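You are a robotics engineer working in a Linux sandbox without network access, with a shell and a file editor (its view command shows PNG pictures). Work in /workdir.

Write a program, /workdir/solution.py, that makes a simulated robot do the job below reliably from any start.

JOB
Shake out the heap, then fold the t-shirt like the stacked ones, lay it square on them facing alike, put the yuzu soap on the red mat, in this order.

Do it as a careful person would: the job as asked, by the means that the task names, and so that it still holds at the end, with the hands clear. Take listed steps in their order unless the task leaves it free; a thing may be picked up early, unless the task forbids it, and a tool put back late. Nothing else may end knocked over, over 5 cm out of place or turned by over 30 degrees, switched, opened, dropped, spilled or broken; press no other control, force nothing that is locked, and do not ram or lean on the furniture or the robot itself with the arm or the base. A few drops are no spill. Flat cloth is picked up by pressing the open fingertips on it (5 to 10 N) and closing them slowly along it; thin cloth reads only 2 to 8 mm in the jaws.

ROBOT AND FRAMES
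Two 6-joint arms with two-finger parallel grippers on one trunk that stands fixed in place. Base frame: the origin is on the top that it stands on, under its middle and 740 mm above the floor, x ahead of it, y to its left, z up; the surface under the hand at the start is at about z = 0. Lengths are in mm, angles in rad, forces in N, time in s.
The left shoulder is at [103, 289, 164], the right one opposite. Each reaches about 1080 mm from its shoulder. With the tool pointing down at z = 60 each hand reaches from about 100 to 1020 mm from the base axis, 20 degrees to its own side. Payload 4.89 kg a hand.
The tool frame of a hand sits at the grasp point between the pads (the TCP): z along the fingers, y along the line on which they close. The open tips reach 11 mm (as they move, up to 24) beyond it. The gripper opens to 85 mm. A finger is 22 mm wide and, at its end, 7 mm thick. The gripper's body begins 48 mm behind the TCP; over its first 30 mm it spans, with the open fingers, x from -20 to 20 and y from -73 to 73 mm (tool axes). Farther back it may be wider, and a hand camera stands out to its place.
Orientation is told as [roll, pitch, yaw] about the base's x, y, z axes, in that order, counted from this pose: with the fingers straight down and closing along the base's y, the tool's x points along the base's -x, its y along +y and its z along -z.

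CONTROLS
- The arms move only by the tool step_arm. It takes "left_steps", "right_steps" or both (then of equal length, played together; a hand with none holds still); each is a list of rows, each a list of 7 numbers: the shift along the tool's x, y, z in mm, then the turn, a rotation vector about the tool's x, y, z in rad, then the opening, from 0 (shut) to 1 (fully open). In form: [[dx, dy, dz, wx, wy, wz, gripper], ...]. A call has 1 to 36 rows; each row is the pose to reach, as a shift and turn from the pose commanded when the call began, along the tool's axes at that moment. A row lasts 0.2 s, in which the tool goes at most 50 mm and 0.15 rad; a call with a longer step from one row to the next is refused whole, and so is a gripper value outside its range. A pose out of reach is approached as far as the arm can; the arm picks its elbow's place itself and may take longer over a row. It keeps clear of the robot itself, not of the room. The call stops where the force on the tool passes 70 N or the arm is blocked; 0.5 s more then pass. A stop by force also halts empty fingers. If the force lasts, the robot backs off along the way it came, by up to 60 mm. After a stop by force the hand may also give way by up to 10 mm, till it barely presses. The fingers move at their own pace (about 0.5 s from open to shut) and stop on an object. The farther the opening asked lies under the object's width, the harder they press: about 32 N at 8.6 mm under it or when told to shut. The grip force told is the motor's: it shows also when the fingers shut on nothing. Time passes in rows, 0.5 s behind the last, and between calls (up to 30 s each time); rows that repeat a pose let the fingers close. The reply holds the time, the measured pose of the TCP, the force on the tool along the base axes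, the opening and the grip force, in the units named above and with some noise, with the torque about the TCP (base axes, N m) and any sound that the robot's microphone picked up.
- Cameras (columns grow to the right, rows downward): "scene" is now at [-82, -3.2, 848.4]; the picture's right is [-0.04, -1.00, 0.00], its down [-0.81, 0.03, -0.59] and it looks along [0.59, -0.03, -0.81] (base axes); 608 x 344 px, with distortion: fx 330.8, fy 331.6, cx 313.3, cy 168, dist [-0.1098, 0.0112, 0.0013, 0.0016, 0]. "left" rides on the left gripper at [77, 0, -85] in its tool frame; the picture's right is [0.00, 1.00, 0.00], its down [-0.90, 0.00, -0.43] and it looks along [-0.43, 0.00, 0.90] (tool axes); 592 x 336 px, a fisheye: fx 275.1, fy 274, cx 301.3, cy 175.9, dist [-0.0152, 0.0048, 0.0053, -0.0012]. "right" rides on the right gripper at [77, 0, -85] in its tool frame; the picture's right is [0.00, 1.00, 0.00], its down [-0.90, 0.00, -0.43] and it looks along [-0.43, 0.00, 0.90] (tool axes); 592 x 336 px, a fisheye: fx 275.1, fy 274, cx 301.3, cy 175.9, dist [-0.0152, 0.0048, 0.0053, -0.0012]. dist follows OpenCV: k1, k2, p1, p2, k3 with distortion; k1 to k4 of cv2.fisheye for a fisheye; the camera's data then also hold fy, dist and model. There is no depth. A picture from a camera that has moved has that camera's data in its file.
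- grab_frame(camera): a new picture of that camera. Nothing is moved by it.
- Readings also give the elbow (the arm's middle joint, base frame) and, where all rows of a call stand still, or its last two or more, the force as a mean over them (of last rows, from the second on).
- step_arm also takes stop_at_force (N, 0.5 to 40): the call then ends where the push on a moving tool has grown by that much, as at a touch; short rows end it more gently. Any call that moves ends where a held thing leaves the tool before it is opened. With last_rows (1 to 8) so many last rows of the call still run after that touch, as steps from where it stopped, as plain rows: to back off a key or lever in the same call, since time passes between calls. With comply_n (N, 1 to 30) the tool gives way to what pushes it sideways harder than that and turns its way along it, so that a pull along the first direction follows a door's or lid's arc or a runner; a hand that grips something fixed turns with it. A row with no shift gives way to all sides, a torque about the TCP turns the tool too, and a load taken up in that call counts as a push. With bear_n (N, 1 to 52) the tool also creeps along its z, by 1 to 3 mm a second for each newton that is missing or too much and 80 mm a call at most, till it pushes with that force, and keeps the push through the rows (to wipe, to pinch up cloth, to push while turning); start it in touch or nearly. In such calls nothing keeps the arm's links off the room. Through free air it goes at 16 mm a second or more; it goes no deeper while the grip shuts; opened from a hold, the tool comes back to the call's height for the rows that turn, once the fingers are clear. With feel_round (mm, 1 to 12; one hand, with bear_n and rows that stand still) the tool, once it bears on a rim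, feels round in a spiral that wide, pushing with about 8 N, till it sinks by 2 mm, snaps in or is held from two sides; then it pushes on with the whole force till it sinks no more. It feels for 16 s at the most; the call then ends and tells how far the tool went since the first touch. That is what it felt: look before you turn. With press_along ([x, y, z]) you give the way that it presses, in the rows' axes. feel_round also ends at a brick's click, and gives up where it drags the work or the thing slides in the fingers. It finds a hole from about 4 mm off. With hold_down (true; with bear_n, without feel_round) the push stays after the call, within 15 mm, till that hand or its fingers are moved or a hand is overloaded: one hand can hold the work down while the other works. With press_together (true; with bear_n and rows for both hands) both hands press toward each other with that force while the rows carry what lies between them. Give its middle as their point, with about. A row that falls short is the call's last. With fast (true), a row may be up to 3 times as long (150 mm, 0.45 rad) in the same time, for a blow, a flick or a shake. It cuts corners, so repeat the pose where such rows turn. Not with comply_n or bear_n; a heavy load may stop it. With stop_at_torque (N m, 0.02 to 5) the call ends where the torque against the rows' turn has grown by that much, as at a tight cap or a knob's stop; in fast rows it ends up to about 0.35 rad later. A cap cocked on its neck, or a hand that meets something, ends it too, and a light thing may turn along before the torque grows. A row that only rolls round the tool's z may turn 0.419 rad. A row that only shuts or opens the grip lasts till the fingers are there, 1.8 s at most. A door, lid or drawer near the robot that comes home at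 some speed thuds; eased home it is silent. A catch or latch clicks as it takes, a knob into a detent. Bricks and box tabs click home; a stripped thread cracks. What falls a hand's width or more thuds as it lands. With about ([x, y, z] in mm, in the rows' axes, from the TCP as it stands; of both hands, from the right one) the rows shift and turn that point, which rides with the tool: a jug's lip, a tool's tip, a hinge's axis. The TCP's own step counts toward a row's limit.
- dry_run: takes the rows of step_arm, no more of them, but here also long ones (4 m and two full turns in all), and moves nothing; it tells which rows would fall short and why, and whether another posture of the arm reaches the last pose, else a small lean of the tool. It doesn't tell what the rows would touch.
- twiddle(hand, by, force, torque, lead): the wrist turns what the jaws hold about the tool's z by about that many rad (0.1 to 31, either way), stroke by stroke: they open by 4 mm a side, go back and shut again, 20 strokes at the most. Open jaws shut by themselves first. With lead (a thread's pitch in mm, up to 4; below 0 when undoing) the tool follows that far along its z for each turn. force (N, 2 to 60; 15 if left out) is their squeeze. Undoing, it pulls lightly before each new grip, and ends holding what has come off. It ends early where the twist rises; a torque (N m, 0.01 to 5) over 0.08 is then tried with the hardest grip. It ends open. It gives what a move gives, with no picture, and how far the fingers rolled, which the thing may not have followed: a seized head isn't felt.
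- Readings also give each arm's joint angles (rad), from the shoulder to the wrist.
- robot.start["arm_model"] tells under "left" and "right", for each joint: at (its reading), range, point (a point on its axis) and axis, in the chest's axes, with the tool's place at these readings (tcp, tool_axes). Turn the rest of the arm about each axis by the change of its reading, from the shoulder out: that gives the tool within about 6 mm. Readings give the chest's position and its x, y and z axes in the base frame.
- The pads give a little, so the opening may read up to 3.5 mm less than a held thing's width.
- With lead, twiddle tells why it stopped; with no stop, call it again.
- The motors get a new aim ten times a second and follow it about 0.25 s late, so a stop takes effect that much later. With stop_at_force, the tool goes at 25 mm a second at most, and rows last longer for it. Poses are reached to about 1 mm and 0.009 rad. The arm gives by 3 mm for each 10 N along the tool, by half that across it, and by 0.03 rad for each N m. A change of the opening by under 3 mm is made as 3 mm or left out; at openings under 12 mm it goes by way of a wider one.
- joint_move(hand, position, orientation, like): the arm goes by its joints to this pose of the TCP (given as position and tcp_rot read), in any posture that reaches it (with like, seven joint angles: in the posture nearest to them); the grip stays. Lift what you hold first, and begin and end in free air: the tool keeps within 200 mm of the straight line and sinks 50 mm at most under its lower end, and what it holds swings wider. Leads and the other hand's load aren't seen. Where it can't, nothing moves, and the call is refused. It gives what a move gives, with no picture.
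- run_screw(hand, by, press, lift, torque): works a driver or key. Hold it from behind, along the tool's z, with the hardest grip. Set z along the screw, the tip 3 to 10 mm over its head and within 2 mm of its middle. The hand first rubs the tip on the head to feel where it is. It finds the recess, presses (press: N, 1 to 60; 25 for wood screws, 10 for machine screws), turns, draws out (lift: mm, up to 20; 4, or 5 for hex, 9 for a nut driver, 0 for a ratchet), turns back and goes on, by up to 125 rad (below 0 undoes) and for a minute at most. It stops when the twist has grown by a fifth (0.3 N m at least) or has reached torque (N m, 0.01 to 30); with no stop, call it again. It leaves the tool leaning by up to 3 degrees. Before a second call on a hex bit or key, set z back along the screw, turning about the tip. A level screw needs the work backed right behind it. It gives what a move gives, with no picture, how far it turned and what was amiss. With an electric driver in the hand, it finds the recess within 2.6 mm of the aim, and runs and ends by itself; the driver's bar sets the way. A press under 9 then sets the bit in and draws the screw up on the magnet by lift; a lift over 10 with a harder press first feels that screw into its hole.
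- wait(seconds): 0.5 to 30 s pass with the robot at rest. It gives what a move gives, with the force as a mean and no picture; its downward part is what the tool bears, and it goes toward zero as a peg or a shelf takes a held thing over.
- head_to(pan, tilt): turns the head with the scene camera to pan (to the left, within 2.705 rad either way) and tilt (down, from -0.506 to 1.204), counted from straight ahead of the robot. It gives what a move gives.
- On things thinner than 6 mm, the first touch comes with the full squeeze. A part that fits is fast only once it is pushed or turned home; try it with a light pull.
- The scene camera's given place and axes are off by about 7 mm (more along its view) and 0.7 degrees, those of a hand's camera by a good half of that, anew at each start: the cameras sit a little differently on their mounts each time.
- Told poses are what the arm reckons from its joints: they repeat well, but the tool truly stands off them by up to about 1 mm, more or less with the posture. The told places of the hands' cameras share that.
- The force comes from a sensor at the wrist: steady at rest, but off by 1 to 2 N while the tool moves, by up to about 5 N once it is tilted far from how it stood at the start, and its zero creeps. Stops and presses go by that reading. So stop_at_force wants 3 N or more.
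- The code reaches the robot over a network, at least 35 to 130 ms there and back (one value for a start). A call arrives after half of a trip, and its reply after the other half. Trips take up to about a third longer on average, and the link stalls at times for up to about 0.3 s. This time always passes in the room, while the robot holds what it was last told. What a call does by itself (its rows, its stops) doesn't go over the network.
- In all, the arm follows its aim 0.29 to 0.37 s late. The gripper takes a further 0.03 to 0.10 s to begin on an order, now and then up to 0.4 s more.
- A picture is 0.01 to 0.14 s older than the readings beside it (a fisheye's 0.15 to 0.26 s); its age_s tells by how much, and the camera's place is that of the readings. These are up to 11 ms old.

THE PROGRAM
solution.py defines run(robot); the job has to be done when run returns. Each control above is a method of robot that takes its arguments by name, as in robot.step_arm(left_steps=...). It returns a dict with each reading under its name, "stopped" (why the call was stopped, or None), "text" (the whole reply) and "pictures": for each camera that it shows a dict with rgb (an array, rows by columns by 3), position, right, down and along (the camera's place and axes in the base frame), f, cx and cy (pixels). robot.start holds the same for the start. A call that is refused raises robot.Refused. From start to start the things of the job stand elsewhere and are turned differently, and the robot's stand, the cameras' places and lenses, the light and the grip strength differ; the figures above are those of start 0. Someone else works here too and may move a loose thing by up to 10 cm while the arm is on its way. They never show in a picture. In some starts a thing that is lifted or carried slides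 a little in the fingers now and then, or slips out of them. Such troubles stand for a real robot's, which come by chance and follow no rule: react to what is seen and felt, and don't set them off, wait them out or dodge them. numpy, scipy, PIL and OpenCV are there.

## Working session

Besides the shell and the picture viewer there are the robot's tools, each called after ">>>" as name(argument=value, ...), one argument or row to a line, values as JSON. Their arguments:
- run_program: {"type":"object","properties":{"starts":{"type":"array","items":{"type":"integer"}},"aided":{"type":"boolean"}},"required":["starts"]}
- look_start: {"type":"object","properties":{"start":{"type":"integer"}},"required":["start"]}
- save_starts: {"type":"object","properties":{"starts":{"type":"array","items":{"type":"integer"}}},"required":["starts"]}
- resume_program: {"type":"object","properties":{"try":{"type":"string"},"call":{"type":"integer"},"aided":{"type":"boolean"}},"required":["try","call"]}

Start 0 reads:
time_s: 0.0
left_position: [533.8, 434.1, 309.2]
left_tcp_rot: [0.0, 0.001, -0.002]
left_ft_force: [0.0, 0.0, 0.0]
left_wrist_torque: [0.0, 0.0, 0.0]
left_gripper_width: 85.2
left_grip_force: 0.2
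left_joint angles: [-0.316, -0.084, 0.0, 1.747, 1.662, 1.571, -0.318]
left_elbow: [28.8, 401.9, 587.9]
right_position: [474.0, -24.2, 343.5]
right_tcp_rot: [0.0, 0.0, 0.0]
right_ft_force: [0.0, 0.0, 0.0]
right_wrist_torque: [0.0, 0.0, 0.0]
right_gripper_width: 85.2
right_grip_force: 0.1
right_joint angles: [0.527, 0.154, 0.0, 1.414, 1.567, 1.571, 0.525]
right_elbow: [111.9, -380.8, 584.0]
chest position: [-0.1, -0.0, 164.0]
chest axes: [[1.0, -0.0003, 0.0], [0.0003, 1.0, 0.0], [0.0, 0.0, 1.0]]
head pan, tilt: [-0.042, 0.941]
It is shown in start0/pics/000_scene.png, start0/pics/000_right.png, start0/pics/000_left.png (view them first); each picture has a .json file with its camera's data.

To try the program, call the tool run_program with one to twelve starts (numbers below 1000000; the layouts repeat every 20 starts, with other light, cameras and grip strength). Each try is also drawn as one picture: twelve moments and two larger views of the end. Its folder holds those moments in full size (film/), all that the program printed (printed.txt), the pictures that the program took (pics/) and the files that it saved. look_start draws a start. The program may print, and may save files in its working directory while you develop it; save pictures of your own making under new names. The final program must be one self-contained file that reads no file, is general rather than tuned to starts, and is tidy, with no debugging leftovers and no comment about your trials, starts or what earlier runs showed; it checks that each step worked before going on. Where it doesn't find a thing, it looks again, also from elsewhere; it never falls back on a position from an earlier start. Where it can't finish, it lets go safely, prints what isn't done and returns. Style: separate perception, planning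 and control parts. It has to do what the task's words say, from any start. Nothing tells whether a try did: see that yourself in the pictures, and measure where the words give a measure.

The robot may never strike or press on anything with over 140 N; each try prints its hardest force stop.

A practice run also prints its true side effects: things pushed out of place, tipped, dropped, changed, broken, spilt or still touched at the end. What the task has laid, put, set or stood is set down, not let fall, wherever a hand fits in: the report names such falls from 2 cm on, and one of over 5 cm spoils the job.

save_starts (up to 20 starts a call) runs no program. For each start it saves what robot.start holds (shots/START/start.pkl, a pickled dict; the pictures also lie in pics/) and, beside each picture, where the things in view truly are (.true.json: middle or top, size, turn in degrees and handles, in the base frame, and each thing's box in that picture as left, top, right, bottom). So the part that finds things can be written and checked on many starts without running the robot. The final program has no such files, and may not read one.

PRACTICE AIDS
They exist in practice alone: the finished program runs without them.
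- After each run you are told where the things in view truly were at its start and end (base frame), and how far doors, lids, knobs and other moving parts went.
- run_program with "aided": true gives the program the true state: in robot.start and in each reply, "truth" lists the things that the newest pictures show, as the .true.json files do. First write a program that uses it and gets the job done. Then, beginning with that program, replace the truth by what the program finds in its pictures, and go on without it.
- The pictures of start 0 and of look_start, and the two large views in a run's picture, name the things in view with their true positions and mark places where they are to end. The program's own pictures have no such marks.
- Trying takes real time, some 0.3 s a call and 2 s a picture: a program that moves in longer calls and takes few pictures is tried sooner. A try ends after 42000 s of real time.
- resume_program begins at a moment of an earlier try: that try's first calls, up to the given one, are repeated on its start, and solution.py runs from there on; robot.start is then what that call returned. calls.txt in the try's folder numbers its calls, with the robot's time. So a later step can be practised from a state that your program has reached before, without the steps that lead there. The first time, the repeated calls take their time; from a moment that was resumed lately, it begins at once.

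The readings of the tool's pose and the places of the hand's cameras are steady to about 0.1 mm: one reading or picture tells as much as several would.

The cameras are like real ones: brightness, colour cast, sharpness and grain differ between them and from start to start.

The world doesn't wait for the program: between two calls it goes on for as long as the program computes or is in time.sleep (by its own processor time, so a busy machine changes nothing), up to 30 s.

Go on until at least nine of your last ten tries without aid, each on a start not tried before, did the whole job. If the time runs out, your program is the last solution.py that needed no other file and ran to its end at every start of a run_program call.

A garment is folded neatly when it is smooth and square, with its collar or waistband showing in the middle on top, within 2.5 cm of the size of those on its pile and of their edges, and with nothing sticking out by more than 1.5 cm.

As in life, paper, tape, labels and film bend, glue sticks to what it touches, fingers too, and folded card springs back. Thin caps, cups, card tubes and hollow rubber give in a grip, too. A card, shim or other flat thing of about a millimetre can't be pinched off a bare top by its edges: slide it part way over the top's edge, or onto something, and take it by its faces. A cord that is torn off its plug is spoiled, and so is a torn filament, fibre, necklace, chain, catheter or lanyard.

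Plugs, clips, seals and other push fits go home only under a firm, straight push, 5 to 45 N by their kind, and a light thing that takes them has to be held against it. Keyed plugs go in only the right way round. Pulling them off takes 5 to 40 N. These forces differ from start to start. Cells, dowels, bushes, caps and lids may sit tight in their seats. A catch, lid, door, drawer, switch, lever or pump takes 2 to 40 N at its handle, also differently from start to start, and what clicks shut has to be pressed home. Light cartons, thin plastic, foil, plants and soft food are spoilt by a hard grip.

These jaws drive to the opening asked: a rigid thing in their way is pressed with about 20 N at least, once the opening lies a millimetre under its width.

```bash
cd /workdir; ls -laR . | head -50; cat start0/pics/*.json; nproc; free -g; python3 -c "import cv2, numpy, scipy; print(cv2.__version__, numpy.__version__, scipy.__version__)"; pip list 2>/dev/null
```

```text
.:
total 16
drwxr-xr-x  4 agent agent 4096 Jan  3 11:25 .
drwxr-xr-x 22 root  root  4096 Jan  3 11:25 ..
drwxr-xr-x  2 agent agent 4096 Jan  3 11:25 pics
drwxr-xr-x  3 agent agent 4096 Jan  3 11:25 start0

./pics:
total 8
drwxr-xr-x 2 agent agent 4096 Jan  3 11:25 .
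drwxr-xr-x 4 agent agent 4096 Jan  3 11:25 ..

./start0:
total 12
drwxr-xr-x 3 agent agent 4096 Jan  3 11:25 .
drwxr-xr-x 4 agent agent 4096 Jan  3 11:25 ..
drwxr-xr-x 2 agent agent 4096 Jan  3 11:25 pics

./start0/pics:
total 856
drwxr-xr-x 2 agent agent   4096 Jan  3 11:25 .
drwxr-xr-x 3 agent agent   4096 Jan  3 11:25 ..
-rw-r--r-- 1 agent agent    271 Jan  1  1970 000_left.json
-rw-r--r-- 1 agent agent 284073 Jan  1  1970 000_left.png
-rw-r--r-- 1 agent agent    270 Jan  1  1970 000_right.json
-rw-r--r-- 1 agent agent 248616 Jan  1  1970 000_right.png
-rw-r--r-- 1 agent agent    272 Jan  1  1970 000_scene.json
-rw-r--r-- 1 agent agent 317081 Jan  1  1970 000_scene.png
{"position": [457.6, 434.0, 394.6], "right": [0.0022, 1.0, -0.0006], "down": [0.9032, -0.0017, 0.4294], "along": [0.4294, -0.0015, -0.9032], "f": 275.1, "cx": 301.3, "cy": 175.9, "fy": 274.0, "dist": [-0.0152, 0.0048, 0.0053, -0.0012], "model": "fisheye", "age_s": 0.196}{"position": [397.2, -24.4, 426.8], "right": [0.0008, 1.0, 0.0001], "down": [0.9024, -0.0007, 0.4309], "along": [0.4309, -0.0002, -0.9024], "f": 275.1, "cx": 301.3, "cy": 175.9, "fy": 274.0, "dist": [-0.0152, 0.0048, 0.0053, -0.0012], "model": "fisheye", "age_s": 0.241}{"position": [-82.0, -3.2, 848.4], "right": [-0.0426, -0.9991, 0.0], "down": [-0.8072, 0.0344, -0.5893], "along": [0.5887, -0.0251, -0.8079], "f": 330.8, "cx": 313.3, "cy": 168.0, "fy": 331.6, "dist": [-0.1098, 0.0112, 0.0013, 0.0016, 0], "model": "radial", "age_s": 0.04}2
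               total        used        free      shared  buff/cache   available
Mem:               3           0           3           0           0           3
Swap:              0           0           0
4.12.0 2.3.5 1.16.1
```

View /workdir/start0/pics/000_scene.png

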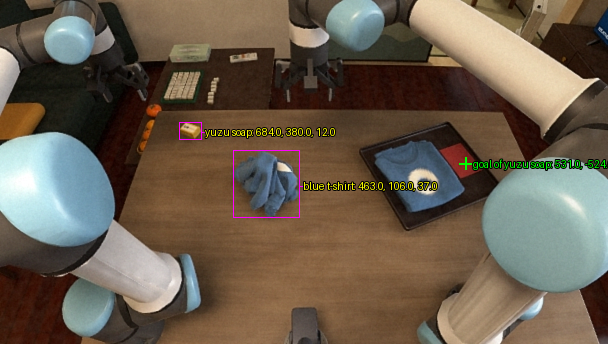

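View /workdir/start0/pics/000_right.png

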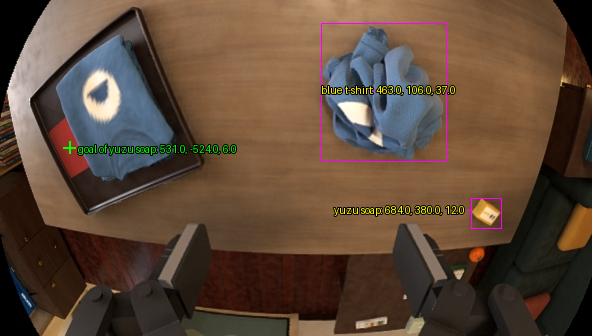

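View /workdir/start0/pics/000_left.png

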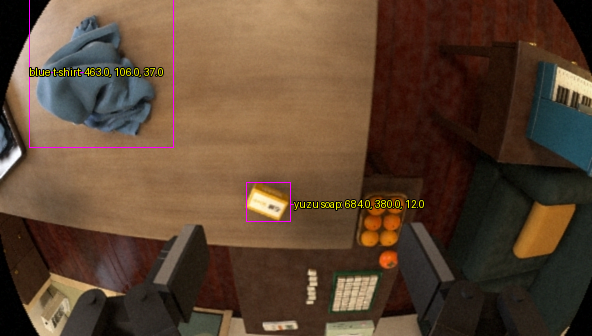

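>>> save_starts(
  starts=[0,1,2,3,4,5,6,7,8,9,10,11,12,13,14,15,16,17,18,19],
)

```text
shots/0: start.pkl, pics/000_scene.true.json, pics/000_right.true.json, pics/000_left.true.json
shots/1: start.pkl, pics/000_scene.true.json, pics/000_right.true.json, pics/000_left.true.json
shots/2: start.pkl, pics/000_scene.true.json, pics/000_right.true.json, pics/000_left.true.json
shots/3: start.pkl, pics/000_scene.true.json, pics/000_right.true.json, pics/000_left.true.json
shots/4: start.pkl, pics/000_scene.true.json, pics/000_right.true.json, pics/000_left.true.json
shots/5: start.pkl, pics/000_scene.true.json, pics/000_right.true.json, pics/000_left.true.json
shots/6: start.pkl, pics/000_scene.true.json, pics/000_right.true.json, pics/000_left.true.json
shots/7: start.pkl, pics/000_scene.true.json, pics/000_right.true.json, pics/000_left.true.json
shots/8: start.pkl, pics/000_scene.true.json, pics/000_right.true.json, pics/000_left.true.json
shots/9: start.pkl, pics/000_scene.true.json, pics/000_right.true.json, pics/000_left.true.json
shots/10: start.pkl, pics/000_scene.true.json, pics/000_right.true.json, pics/000_left.true.json
shots/11: start.pkl, pics/000_scene.true.json, pics/000_right.true.json, pics/000_left.true.json
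shots/12: start.pkl, pics/000_scene.true.json, pics/000_right.true.json, pics/000_left.true.json
shots/13: start.pkl, pics/000_scene.true.json, pics/000_right.true.json, pics/000_left.true.json
shots/14: start.pkl, pics/000_scene.true.json, pics/000_right.true.json, pics/000_left.true.json
shots/15: start.pkl, pics/000_scene.true.json, pics/000_right.true.json, pics/000_left.true.json
shots/16: start.pkl, pics/000_scene.true.json, pics/000_right.true.json, pics/000_left.true.json
shots/17: start.pkl, pics/000_scene.true.json, pics/000_right.true.json, pics/000_left.true.json
shots/18: start.pkl, pics/000_scene.true.json, pics/000_right.true.json, pics/000_left.true.json
shots/19: start.pkl, pics/000_scene.true.json, pics/000_right.true.json, pics/000_left.true.json
```

>>> look_start(
  start=1,
)

```text
time_s: 0.0
left_position: [518.1, 216.0, 288.7]
left_tcp_rot: [-0.002, -0.002, -0.002]
left_ft_force: [0.0, 0.0, 0.0]
left_wrist_torque: [0.0, 0.0, 0.0]
left_gripper_width: 85.3
left_grip_force: 0.1
left_joint angles: [0.148, -0.012, 0.0, 1.731, 1.723, 1.571, 0.148]
left_elbow: [54.0, 414.0, 589.1]
right_position: [509.1, -234.9, 357.9]
right_tcp_rot: [0.0, 0.001, 0.0]
right_ft_force: [0.0, 0.0, 0.0]
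right_wrist_torque: [0.0, 0.0, 0.0]
right_gripper_width: 85.3
right_grip_force: 0.1
right_joint angles: [0.112, -0.058, 0.0, 1.599, 1.539, 1.571, 0.112]
right_elbow: [35.1, -415.9, 587.8]
chest position: [-0.1, 0.0, 164.1]
chest axes: [[1.0, -0.0003, 0.0], [0.0003, 1.0, 0.0], [0.0, 0.0, 1.0]]
head pan, tilt: [-0.124, 0.983]
pictures: runs/002_start1/pics/000_scene.png, runs/002_start1/pics/000_right.png, runs/002_start1/pics/000_left.png
```

```bash
cd /workdir; ls shots/0/* ; cat shots/0/pics/*true.json; python3 -c "
import pickle
s=pickle.load(open('shots/0/start.pkl','rb'))
for k,v in s.items():
    if k=='pictures':
        for c,p in v.items(): print(c,{a:(b.shape if hasattr(b,'shape') else b) for a,b in p.items()})
    else: print(k,v)
"
mkdir -p dev; cat > dev/mont.py <<'E'
import sys,cv2,numpy as np
def mont(files,out,cols=3,scale=1.0,labels=None):
    ims=[cv2.imread(f) if isinstance(f,str) else f for f in files]
    h=max(i.shape[0] for i in ims);w=max(i.shape[1] for i in ims)
    rows=(len(ims)+cols-1)//cols
    M=np.zeros((rows*h,cols*w,3),np.uint8)
    for k,i in enumerate(ims):
        i=i.copy()
        lab=labels[k] if labels else (files[k][-32:] if isinstance(files[k],str) else str(k))
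        cv2.putText(i,lab,(4,14),0,0.45,(0,255,255),1)
        M[k//cols*h:k//cols*h+i.shape[0],k%cols*w:k%cols*w+i.shape[1]]=i
    if scale!=1:M=cv2.resize(M,None,fx=scale,fy=scale,interpolation=cv2.INTER_AREA if scale<1 else cv2.INTER_CUBIC)
    cv2.imwrite(out,M)
if __name__=='__main__':
    mont(sys.argv[4:],sys.argv[1],int(sys.argv[2]),float(sys.argv[3]))
E
python3 dev/mont.py dev/a.png 3 1 $(for i in 0 1 2 3 4 5 6 7 8 9 10 11; do echo shots/$i/pics/000_scene.png; done)
python3 dev/mont.py dev/b.png 3 1 $(for i in 12 13 14 15 16 17 18 19; do echo shots/$i/pics/000_scene.png; done)
```

```text
shots/0/start.pkl

shots/0/pics:
000_left.json
000_left.png
000_left.true.json
000_right.json
000_right.png
000_right.true.json
000_scene.json
000_scene.png
000_scene.true.json
{"time_s": 0.0, "things": [{"name": "blue t-shirt", "centre": [463.0, 106.0, 37.0], "corners": [[492.0, 211.0, 12.0], [349.0, 100.0, 5.0], [430.0, 10.0, 2.0], [565.0, 166.0, 10.0]], "top_z": 132.0, "own_corners": [[469.0, 179.0, 3.0], [484.0, 94.0, 20.0], [361.0, 94.0, 1.0], [541.0, 158.0, 1.0]], "lies_open": 0.16, "neck": [412.0, 15.0, 3.0], "box": [29, -8, 173, 147]}, {"name": "yuzu soap", "centre": [684.0, 380.0, 12.0], "size": [58.0, 38.0, 24.0], "yaw": -116.0, "tilt": 0, "foot_top_z": [0.0, 24.0], "box": [246, 182, 290, 221]}, {"name": "red mat", "top": [531.0, -524.0, 6.0], "size": [90.0, 120.0], "yaw": -71.0}]}{"time_s": 0.0, "things": [{"name": "blue t-shirt", "centre": [463.0, 106.0, 37.0], "corners": [[492.0, 211.0, 12.0], [349.0, 100.0, 5.0], [430.0, 10.0, 2.0], [565.0, 166.0, 10.0]], "top_z": 132.0, "own_corners": [[469.0, 179.0, 3.0], [484.0, 94.0, 20.0], [361.0, 94.0, 1.0], [541.0, 158.0, 1.0]], "lies_open": 0.16, "neck": [412.0, 15.0, 3.0], "box": [321, 23, 446, 161]}, {"name": "yuzu soap",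 "centre": [684.0, 380.0, 12.0], "size": [58.0, 38.0, 24.0], "yaw": -116.0, "tilt": 0, "foot_top_z": [0.0, 24.0], "box": [471, 198, 501, 228]}, {"name": "red mat", "top": [531.0, -524.0, 6.0], "size": [90.0, 120.0], "yaw": -71.0}]}{"time_s": 0.0, "things": [{"name": "blue t-shirt", "centre": [463.0, 106.0, 37.0], "corners": [[492.0, 211.0, 12.0], [349.0, 100.0, 5.0], [430.0, 10.0, 2.0], [565.0, 166.0, 10.0]], "top_z": 132.0, "own_corners": [[469.0, 179.0, 3.0], [484.0, 94.0, 20.0], [361.0, 94.0, 1.0], [541.0, 158.0, 1.0]], "lies_open": 0.16, "neck": [412.0, 15.0, 3.0], "box": [233, 150, 299, 217]}, {"name": "yuzu soap", "centre": [684.0, 380.0, 12.0], "size": [58.0, 38.0, 24.0], "yaw": -116.0, "tilt": 0, "foot_top_z": [0.0, 24.0], "box": [179, 122, 201, 139]}, {"name": "red mat", "top": [531.0, -524.0, 6.0], "size": [90.0, 120.0], "yaw": -71.0}]}stopped None
text time_s: 0.0
left_position: [533.8, 434.1, 309.2]
left_tcp_rot: [0.0, 0.001, -0.002]
left_ft_force: [0.0, 0.0, 0.0]
left_wrist_torque: [0.0, 0.0, 0.0]
left_gripper_width: 85.2
left_grip_force: 0.2
left_joint angles: [-0.316, -0.084, 0.0, 1.747, 1.662, 1.571, -0.318]
left_elbow: [28.8, 401.9, 587.9]
right_position: [474.0, -24.2, 343.5]
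right_tcp_rot: [0.0, 0.0, 0.0]
right_ft_force: [0.0, 0.0, 0.0]
right_wrist_torque: [0.0, 0.0, 0.0]
right_gripper_width: 85.2
right_grip_force: 0.1
right_joint angles: [0.527, 0.154, 0.0, 1.414, 1.567, 1.571, 0.525]
right_elbow: [111.9, -380.8, 584.0]
chest position: [-0.1, -0.0, 164.0]
chest axes: [[1.0, -0.0003, 0.0], [0.0003, 1.0, 0.0], [0.0, 0.0, 1.0]]
head pan, tilt: [-0.042, 0.941]
time_s 0.0
left_position [533.8, 434.1, 309.2]
left_tcp_rot [0.0, 0.001, -0.002]
left_ft_force [0.0, 0.0, 0.0]
left_wrist_torque [0.0, 0.0, 0.0]
left_gripper_width 85.2
left_grip_force 0.2
left_joint angles [-0.316, -0.084, 0.0, 1.747, 1.662, 1.571, -0.318]
left_elbow [28.8, 401.9, 587.9]
right_position [474.0, -24.2, 343.5]
right_tcp_rot [0.0, 0.0, 0.0]
right_ft_force [0.0, 0.0, 0.0]
right_wrist_torque [0.0, 0.0, 0.0]
right_gripper_width 85.2
right_grip_force 0.1
right_joint angles [0.527, 0.154, 0.0, 1.414, 1.567, 1.571, 0.525]
right_elbow [111.9, -380.8, 584.0]
chest position [-0.1, -0.0, 164.0]
chest axes [[1.0, -0.0003, 0.0], [0.0003, 1.0, 0.0], [0.0, 0.0, 1.0]]
head pan, tilt [-0.042, 0.941]
scene {'position': (3,), 'right': (3,), 'down': (3,), 'along': (3,), 'f': 330.8, 'cx': 313.3, 'cy': 168.0, 'fy': 331.6, 'dist': (5,), 'model': 'radial', 'age_s': 0.04, 'rgb': (344, 608, 3)}
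right {'position': (3,), 'right': (3,), 'down': (3,), 'along': (3,), 'f': 275.1, 'cx': 301.3, 'cy': 175.9, 'fy': 274.0, 'dist': (4,), 'model': 'fisheye', 'age_s': 0.241, 'rgb': (336, 592, 3)}
left {'position': (3,), 'right': (3,), 'down': (3,), 'along': (3,), 'f': 275.1, 'cx': 301.3, 'cy': 175.9, 'fy': 274.0, 'dist': (4,), 'model': 'fisheye', 'age_s': 0.196, 'rgb': (336, 592, 3)}
arm_model {'left': {'at': [-0.31643, -0.0836, 0.0, 1.7469, 1.66173, 1.57115, -0.31748], 'range': [[-2.96706, 2.96706], [-1.65806, 1.95477], [0.0, 0.0], [0.03491, 2.86234], [-1.15192, 4.76475], [-2.96706, 2.96706], [-3.05433, 3.05433]], 'point': [[60.0, 420.0, 0.0], [102.9, 288.9, 0.0], [102.9, 288.9, 0.0], [28.4, 402.3, 423.6], [399.4, 523.8, 387.4], [438.9, 403.1, 387.4], [533.8, 434.2, 287.2]], 'axis': [[0.0, 0.0, -1.0], [-0.3112, 0.9503, 0.0], [0.0, 0.0, 0.0], [-0.3112, 0.9503, 0.0], [0.3112, -0.9503, 0.0], [0.9503, 0.3112, -0.0015], [0.0016, 0.0002, 1.0]], 'slides': [False, False, False, False, False, False, False], 'tcp': [533.6, 434.2, 145.2], 'tool_axes': [[-1.0, 0.001, 0.0016], [0.001, 1.0, -0.0002], [-0.0016, -0.0002, -1.0]]}, 'right': {'at': [0.52674, 0.15324, 0.0, 1.41372, 1.56748, 1.57062, 0.52622], 'range': [[-2.96706, 2.96706], [-1.65806, 1.95477], [0.0, 0.0], [0.03491, 2.86234], [-1.15192, 4.76475], [-2.96706, 2.96706], [-3.05433, 3.05433]], 'point': [[60.0, -420.0, 0.0], [-9.4, -300.7, 0.0], [-9.4, -300.7, 0.0], [112.5, -381.3, 420.1], [451.4, -184.3, 421.6], [387.5, -74.5, 421.6], [474.0, -24.2, 321.6]], 'axis': [[0.0, 0.0, 1.0], [-0.5028, 0.8644, 0.0], [0.0, 0.0, 0.0], [-0.5028, 0.8644, 0.0], [0.5028, -0.8644, 0.0], [-0.8644, -0.5028, -0.0005], [0.0004, 0.0004, -1.0]], 'slides': [False, False, False, False, False, False, False], 'tcp': [474.1, -24.1, 179.6], 'tool_axes': [[-1.0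, -0.0006, -0.0004], [-0.0006, 1.0, 0.0004], [0.0004, 0.0004, -1.0]]}}
```

View /workdir/dev/a.png

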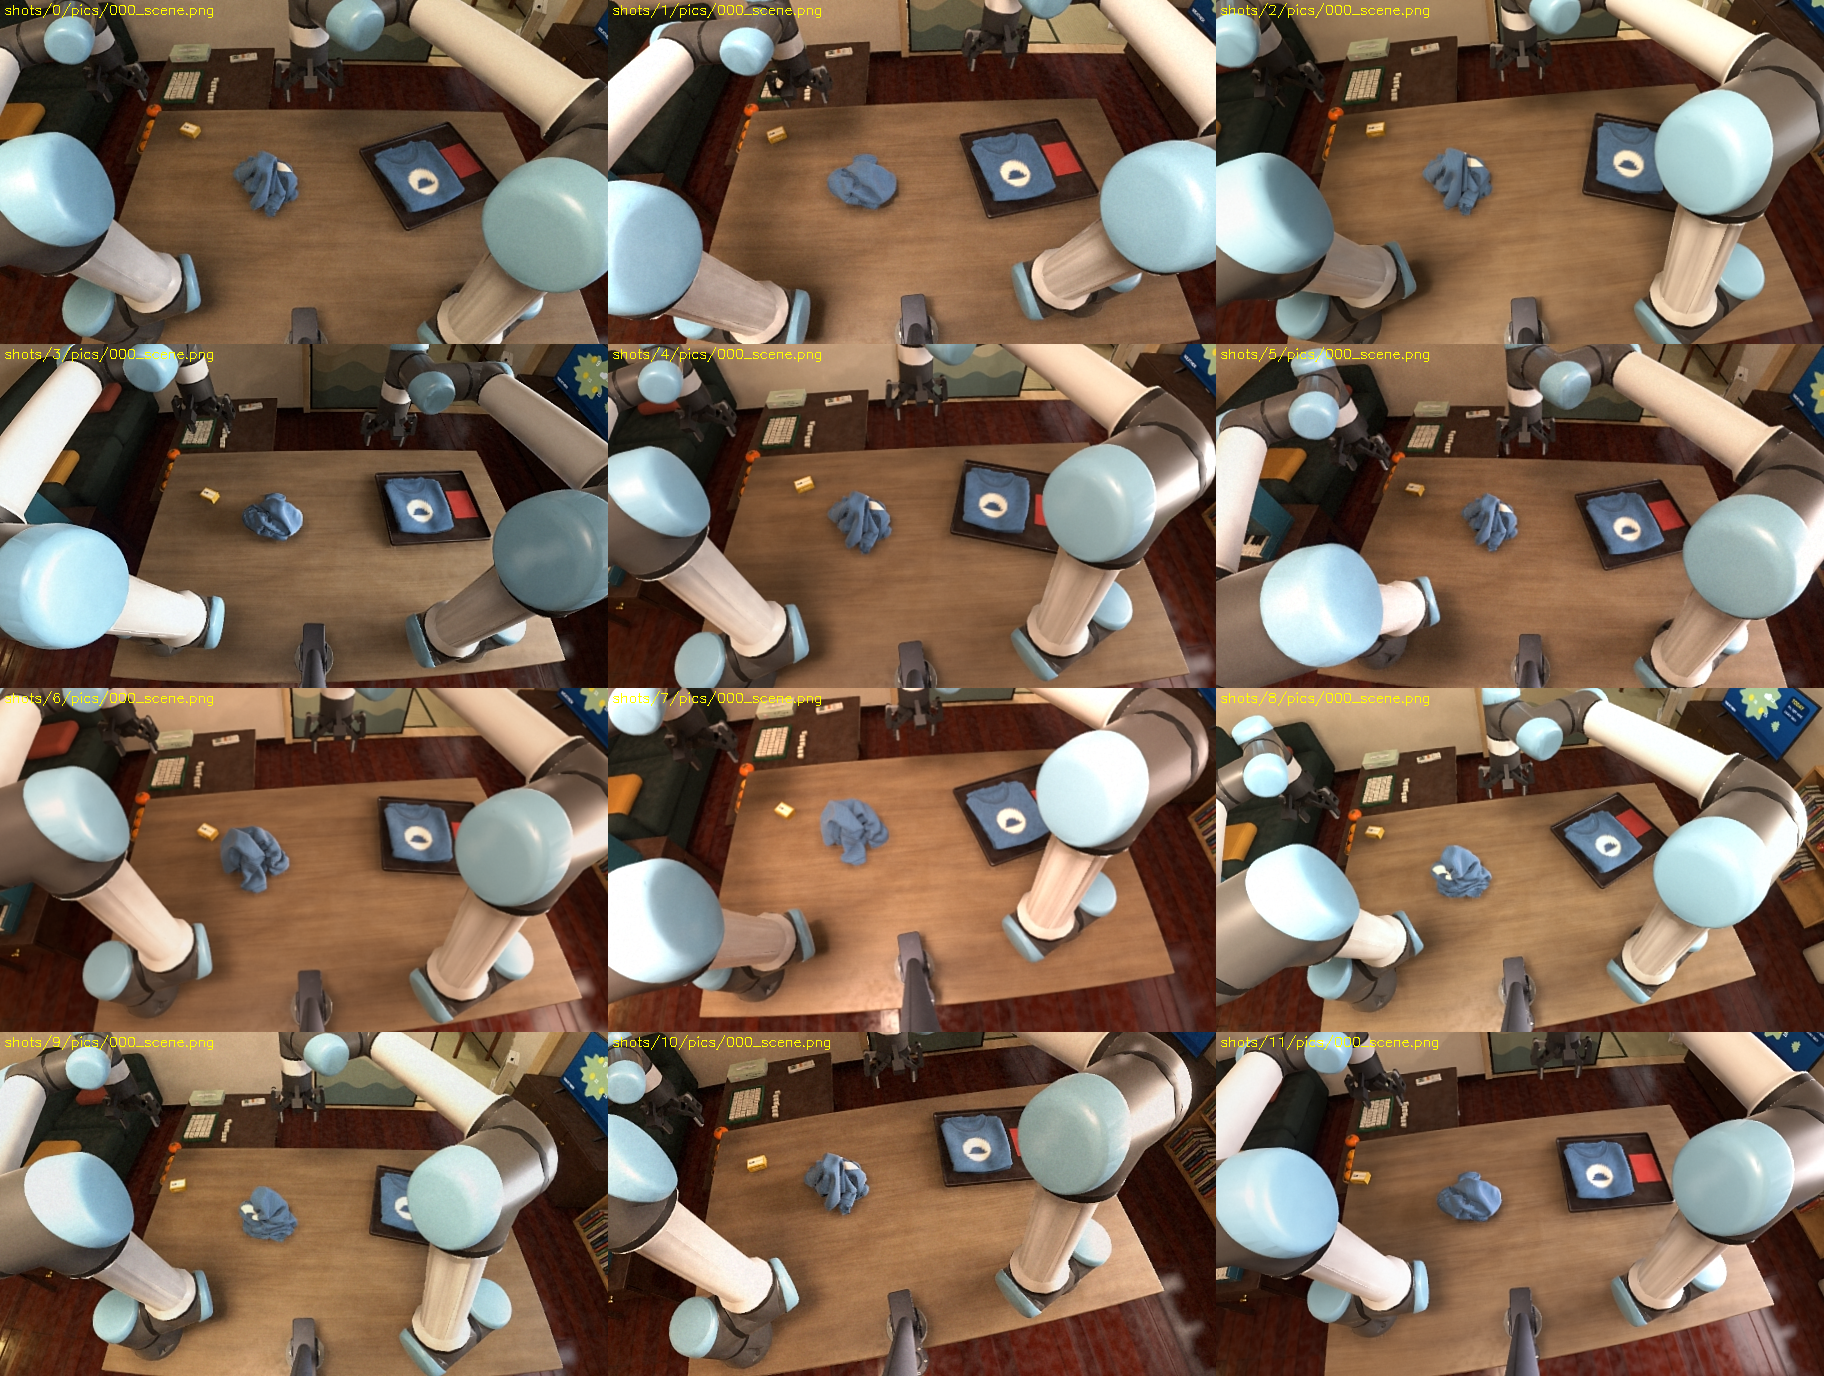

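View /workdir/dev/b.png

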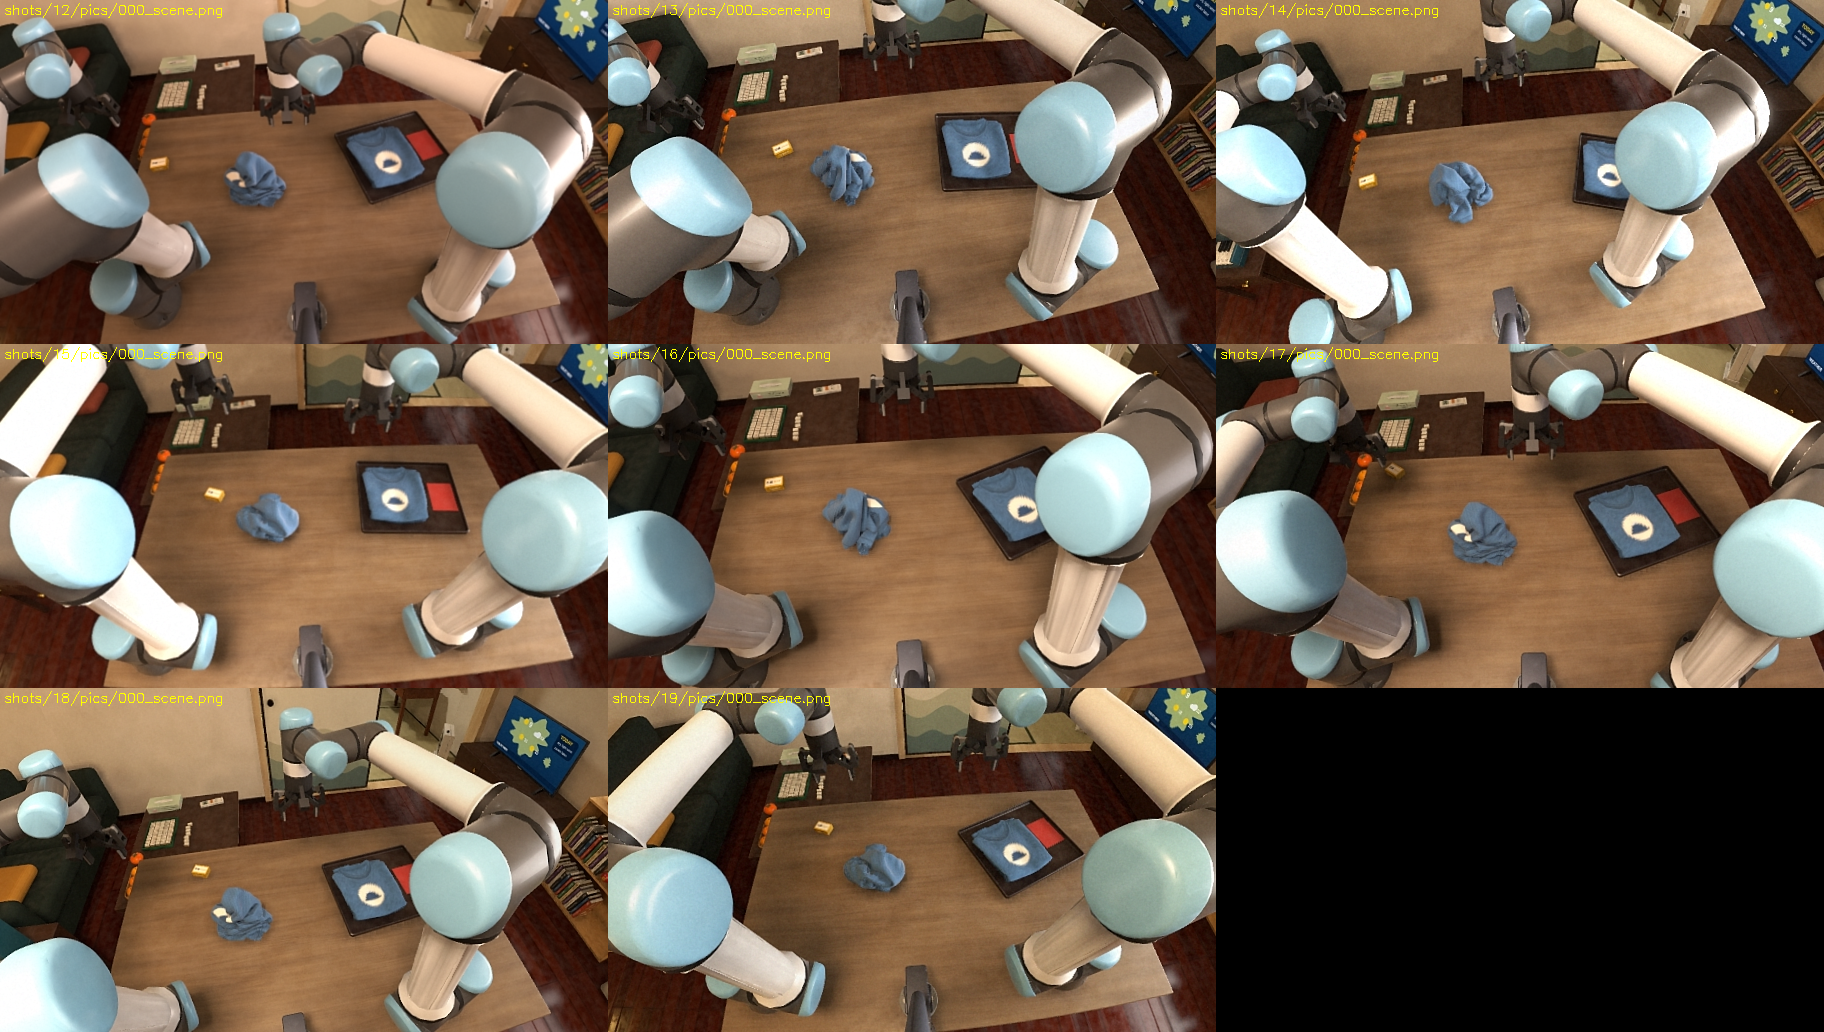

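```bash
cd /workdir; python3 -c "
import json,pickle
for i in range(20):
    T={}
    for c in ['scene','left','right']:
        for t in json.load(open(f'shots/{i}/pics/000_{c}.true.json'))['things']: T[t['name']]=t
    s=T['blue t-shirt']
    st=pickle.load(open(f'shots/{i}/start.pkl','rb'))
    p=st['pictures']['scene']
    print(i,list(T)[3:],s['centre'],s['top_z'],s['lies_open'],'neck',s['neck'],'| soap',T['yuzu soap']['centre'],T['yuzu soap']['size'],T['yuzu soap']['yaw'],'| mat',T.get('red mat',{}).get('top'),T.get('red mat',{}).get('yaw'),p['position'],p['f'],st['head pan, tilt'])
"
python3 dev/mont.py dev/a.png 3 1 $(for i in 0 1 2 3 6 8 15 17 19; do echo shots/$i/pics/000_right.png; done)
```

```text
0 [] [463.0, 106.0, 37.0] 132.0 0.16 neck [412.0, 15.0, 3.0] | soap [684.0, 380.0, 12.0] [58.0, 38.0, 24.0] -116.0 | mat [531.0, -524.0, 6.0] -71.0 [-82.   -3.2 848.4] 330.8 [-0.042, 0.941]
1 ['folded blue t-shirt', 'black guest tray'] [423.0, 113.0, 35.0] 103.0 0.17 neck [437.0, 91.0, 77.0] | soap [659.0, 415.0, 12.0] [58.0, 38.0, 24.0] -69.0 | mat [458.0, -517.0, 6.0] -85.0 [-85.3  -9.2 845.2] 324.7 [-0.124, 0.983]
2 ['folded blue t-shirt'] [440.0, 164.0, 37.0] 132.0 0.16 neck [395.0, 70.0, 3.0] | soap [656.0, 444.0, 12.0] [58.0, 38.0, 24.0] -86.0 | mat [416.0, -522.0, 6.0] -108.0 [-85.   -6.1 845.3] 338.0 [-0.082, 0.983]
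3 ['folded blue t-shirt', 'black guest tray'] [429.0, 141.0, 35.0] 103.0 0.17 neck [445.0, 120.0, 77.0] | soap [532.0, 392.0, 12.0] [58.0, 38.0, 24.0] -115.0 | mat [516.0, -540.0, 6.0] -86.0 [-8.430e+01  6.000e-01  8.457e+02] 281.1 [0.009, 0.976]
4 ['folded blue t-shirt'] [479.0, 107.0, 37.0] 132.0 0.16 neck [423.0, 20.0, 3.0] | soap [659.0, 296.0, 12.0] [58.0, 38.0, 24.0] -72.0 | mat [426.0, -498.0, 6.0] -112.0 [-82.7 -10.6 845.2] 322.9 [-0.136, 0.96]
5 ['folded blue t-shirt'] [466.0, 144.0, 37.0] 132.0 0.16 neck [416.0, 53.0, 3.0] | soap [606.0, 447.0, 12.0] [58.0, 38.0, 24.0] -102.0 | mat [507.0, -486.0, 6.0] -76.0 [-8.250e+01  8.000e-01  8.477e+02] 287.4 [0.01, 0.949]
6 ['folded blue t-shirt'] [450.0, 167.0, 35.0] 103.0 0.17 neck [434.0, 188.0, 77.0] | soap [560.0, 326.0, 12.0] [58.0, 38.0, 24.0] -123.0 | mat [504.0, -557.0, 6.0] -96.0 [-85.5  -3.2 844.5] 313.8 [-0.044, 0.991]
7 ['folded blue t-shirt', 'black guest tray'] [450.0, 121.0, 35.0] 103.0 0.17 neck [437.0, 144.0, 77.0] | soap [569.0, 341.0, 12.0] [58.0, 38.0, 24.0] -132.0 | mat [441.0, -550.0, 6.0] -81.0 [-94.2 -12.3 837. ] 309.6 [-0.185, 1.098]
8 ['folded blue t-shirt'] [399.0, 155.0, 37.0] 132.0 0.17 neck [444.0, 249.0, 3.0] | soap [619.0, 490.0, 12.0] [58.0, 38.0, 24.0] -106.0 | mat [544.0, -523.0, 6.0] -65.0 [-85.9  -9.6 844.5] 279.1 [-0.129, 0.991]
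9 [] [439.0, 120.0, 37.0] 132.0 0.17 neck [491.0, 211.0, 3.0] | soap [579.0, 464.0, 12.0] [58.0, 38.0, 24.0] -81.0 | mat [427.0, -553.0, 6.0] -105.0 [-83.5  -2.5 846.7] 284.8 [-0.033, 0.963]
10 ['folded blue t-shirt', 'black guest tray'] [468.0, 129.0, 37.0] 132.0 0.16 neck [417.0, 39.0, 3.0] | soap [609.0, 393.0, 12.0] [58.0, 38.0, 24.0] -85.0 | mat [492.0, -516.0, 6.0] -97.0 [-92.7 -15.8 839. ] 312.9 [-0.23, 1.068]
11 ['folded blue t-shirt', 'black guest tray'] [384.0, 138.0, 35.0] 103.0 0.17 neck [401.0, 118.0, 77.0] | soap [511.0, 541.0, 12.0] [58.0, 38.0, 24.0] -98.0 | mat [477.0, -473.0, 6.0] -89.0 [-91.   -5.1 839.1] 290.1 [-0.073, 1.068]
12 ['folded blue t-shirt', 'black guest tray'] [431.0, 156.0, 37.0] 132.0 0.17 neck [475.0, 250.0, 3.0] | soap [519.0, 498.0, 12.0] [58.0, 38.0, 24.0] -82.0 | mat [551.0, -467.0, 6.0] -74.0 [-85.1  -4.8 844.9] 293.0 [-0.063, 0.986]
13 ['folded blue t-shirt', 'black guest tray'] [414.0, 176.0, 37.0] 132.0 0.16 neck [372.0, 81.0, 3.0] | soap [529.0, 387.0, 12.0] [58.0, 38.0, 24.0] -66.0 | mat [456.0, -441.0, 6.0] -93.0 [-89.   -8.  841.2] 299.1 [-0.112, 1.037]
14 [] [446.0, 82.0, 35.0] 103.0 0.17 neck [433.0, 105.0, 77.0] | soap [564.0, 404.0, 12.0] [58.0, 38.0, 24.0] -82.0 | mat [314.0, -619.0, 6.0] -115.0 [-86.1 -19.5 846.5] 281.4 [-0.258, 0.965]
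15 ['folded blue t-shirt', 'black guest tray'] [436.0, 109.0, 35.0] 103.0 0.17 neck [451.0, 87.0, 77.0] | soap [564.0, 309.0, 12.0] [58.0, 38.0, 24.0] -111.0 | mat [495.0, -503.0, 6.0] -96.0 [-85.   -5.5 845.1] 293.8 [-0.073, 0.984]
16 ['folded blue t-shirt'] [451.0, 122.0, 37.0] 132.0 0.16 neck [401.0, 31.0, 3.0] | soap [613.0, 391.0, 12.0] [58.0, 38.0, 24.0] -84.0 | mat [520.0, -523.0, 6.0] -70.0 [-85.9  -7.5 844.3] 336.5 [-0.101, 0.995]
17 ['folded blue t-shirt'] [428.0, 148.0, 37.0] 132.0 0.17 neck [473.0, 242.0, 3.0] | soap [688.0, 464.0, 12.0] [58.0, 38.0, 24.0] -124.0 | mat [525.0, -473.0, 6.0] -71.0 [-8.250e+01 -6.000e-01  8.477e+02] 331.1 [-0.007, 0.949]
18 ['folded blue t-shirt', 'black guest tray'] [431.0, 128.0, 37.0] 132.0 0.17 neck [481.0, 220.0, 3.0] | soap [651.0, 272.0, 12.0] [58.0, 38.0, 24.0] -111.0 | mat [466.0, -503.0, 6.0] -84.0 [-78. -17. 856.] 283.1 [-0.204, 0.846]
19 ['folded blue t-shirt', 'black guest tray'] [410.0, 113.0, 35.0] 103.0 0.17 neck [426.0, 92.0, 77.0] | soap [620.0, 321.0, 12.0] [58.0, 38.0, 24.0] -113.0 | mat [536.0, -522.0, 6.0] -67.0 [-85.1  -5.9 845. ] 280.9 [-0.079, 0.986]
```

View /workdir/dev/a.png

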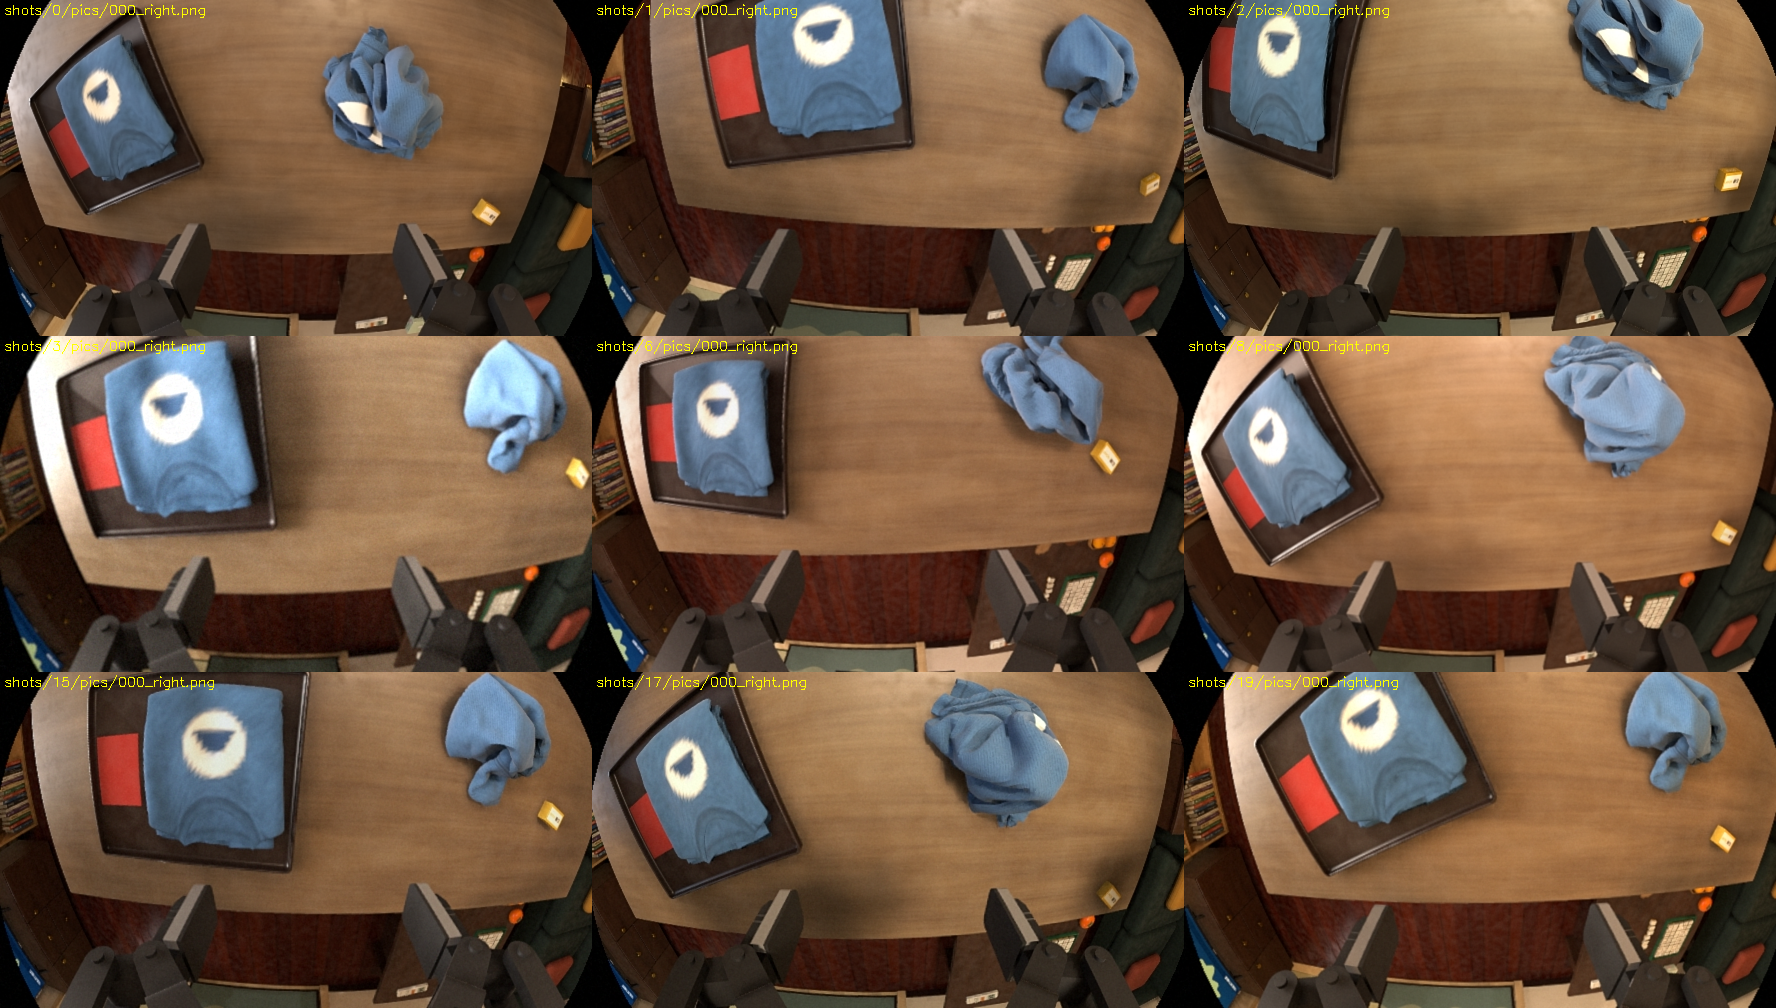

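View /workdir/dev/a.png

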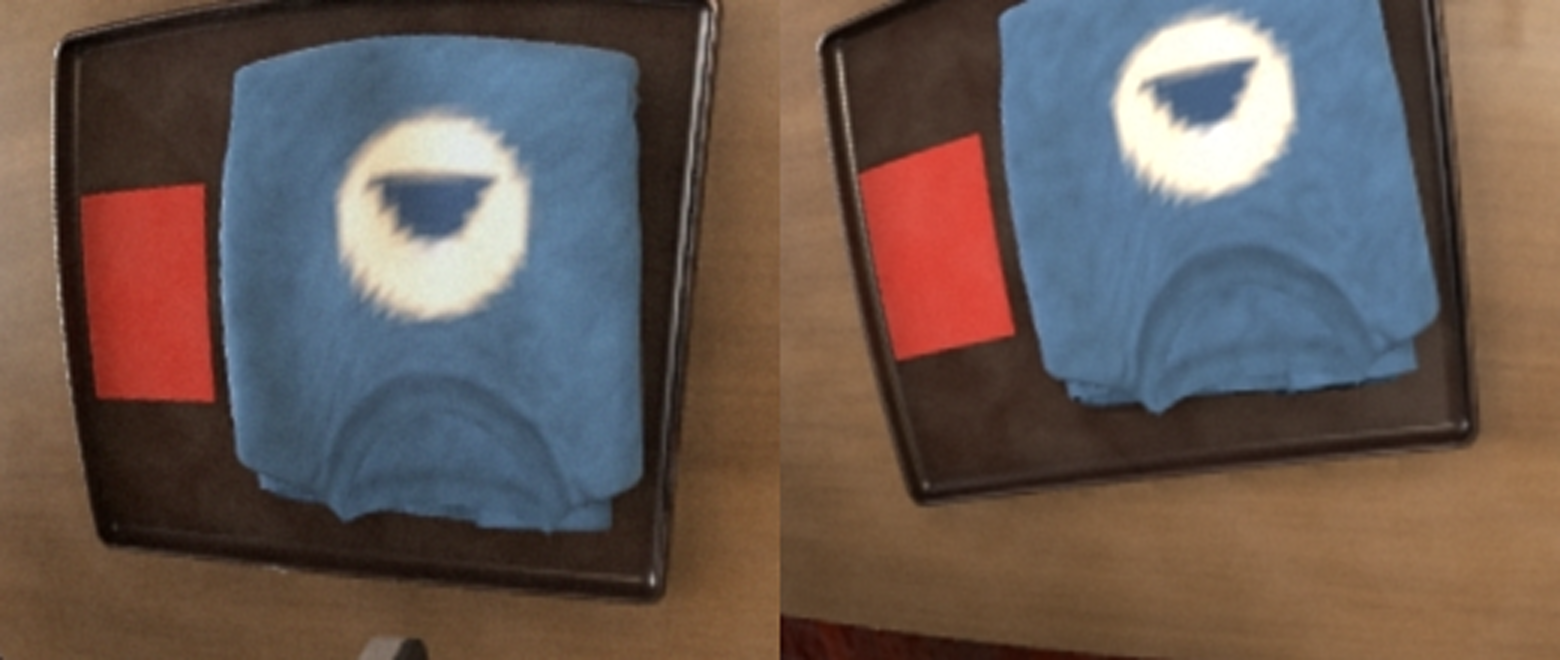

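```bash
cd /workdir; cat > dev/lib0.py <<'E'
import time, pickle, json
import numpy as np, cv2
from scipy.spatial.transform import Rotation as Rot, Slerp
R0=np.diag([-1.,1,-1])
HANDS=('left','right')
def rpy(r=0,p=0,y=0): return Rot.from_euler('xyz',[r,p,y]).as_matrix()@R0
def frame(z,y):
    z=np.array(z,float);z/=np.linalg.norm(z);y=np.array(y,float);y=y-z*(y@z);y/=np.linalg.norm(y)
    return np.column_stack([np.cross(y,z),y,z])
def V(*a): return np.array(a,float)
class Rig:
    def __init__(s,robot):
        s.robot=robot; s.r=robot.start; s.n=0; s.t0=time.time()
        s.g={h:(1.0 if s.r[h+'_gripper_width']>80 else (0.0 if s.r[h+'_grip_force']>5 else s.r[h+'_gripper_width']/85)) for h in HANDS}
    def pos(s,h): return np.array(s.r[h+'_position'],float)
    def rot(s,h): return rpy(*s.r[h+'_tcp_rot'])
    def force(s,h): return np.array(s.r[h+'_ft_force'],float)
    def width(s,h): return s.r[h+'_gripper_width']
    def call(s,name,**k):
        t=time.time(); r=getattr(s.robot,name)(**k); s.n+=1
        if 'left_position' in r: s.r=r
        print(f"#{s.n} {name} t={r.get('time_s')} real={time.time()-t:.1f} stop={r.get('stopped')}",
              *[f"{h[0]}:{s.r[h+'_position']} F{s.r[h+'_ft_force']} w{s.r[h+'_gripper_width']}" for h in HANDS])
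        return r
    def play(s,paths,**k):
        n=max(len(p) for p in paths.values())
        for a in range(0,n,36):
            args={}
            for h,p in paths.items():
                p=list(p)+[p[-1]]*(n-len(p)); P,R=s.pos(h),s.rot(h)
                args[h+'_steps']=[[*map(float,R.T@(q-P)),*map(float,Rot.from_matrix(R.T@Q).as_rotvec()),float(g)] for q,Q,g in p[a:a+36]]
                s.g[h]=p[a:a+36][-1][2]
            r=s.call('step_arm',**args,**k)
            if r['stopped']: return r
        return r
    def go(s,*legs,step=45.,turn=0.135,**k):
        """legs: dicts hand->(pos,rot,grip); optional 'step', 'n'"""
        hs=[h for h in HANDS if any(h in l for l in legs)]
        cur={h:(s.pos(h),s.rot(h),s.g[h]) for h in hs}; paths={h:[] for h in hs}
        for l in legs:
            tg={}
            for h in hs:
                t=list(l.get(h,()))+[None]*3
                tg[h]=(cur[h][0] if t[0] is None else np.array(t[0],float),cur[h][1] if t[1] is None else t[1],cur[h][2] if t[2] is None else t[2])
            n=l.get('n',1)
            for h in hs:
                n=max(n,int(np.ceil(np.linalg.norm(tg[h][0]-cur[h][0])/l.get('step',step))),int(np.ceil(Rot.from_matrix(cur[h][1].T@tg[h][1]).magnitude()/turn)))
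            for h in hs:
                w=Rot.from_matrix(cur[h][1].T@tg[h][1]).as_rotvec()
                for i in range(1,n+1):
                    f=i/n
                    paths[h].append((cur[h][0]+f*(tg[h][0]-cur[h][0]),cur[h][1]@Rot.from_rotvec(w*f).as_matrix(),cur[h][2]+f*(tg[h][2]-cur[h][2])))
            cur=tg
        return s.play(paths,**k)
    def pic(s,c):
        r=s.call('grab_frame',camera=c)
        if 'truth' in r:
            for t in (r['truth']['things'] if isinstance(r['truth'],dict) else r['truth']):
                if t['name']=='blue t-shirt': print('   TRUTH',{k:v for k,v in t.items() if k not in('name','box')})
        return r['pictures'][c]
E
cat > dev/e.py <<'E'
def run(robot):
    g=Rig(robot)
    print(robot.start.get('truth'))
    r=g.go({'left':(V(463,106,200),rpy(),1),'right':(V(400,-300,400),rpy(),1)})
    print(r.keys(), r['text'])
    g.pic('left')
    r=g.go({'left':(V(463,106,60),None,1)})
    r=g.go({'left':(None,None,0),'n':5})
    print(r['text'])
    g.go({'left':(V(430,106,600),None,0)})
    g.pic('scene');
    g.go({'right':(V(430,-350,300),frame((0,1,0.3),(1,0,0)),1)})
    g.pic('right');g.pic('scene')
    print(robot.dry_run(left_steps=[[0,0,-200,0,0,0,0]])['text'])
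E
cat dev/lib0.py dev/e.py > solution.py
```

```text
(no output)
```

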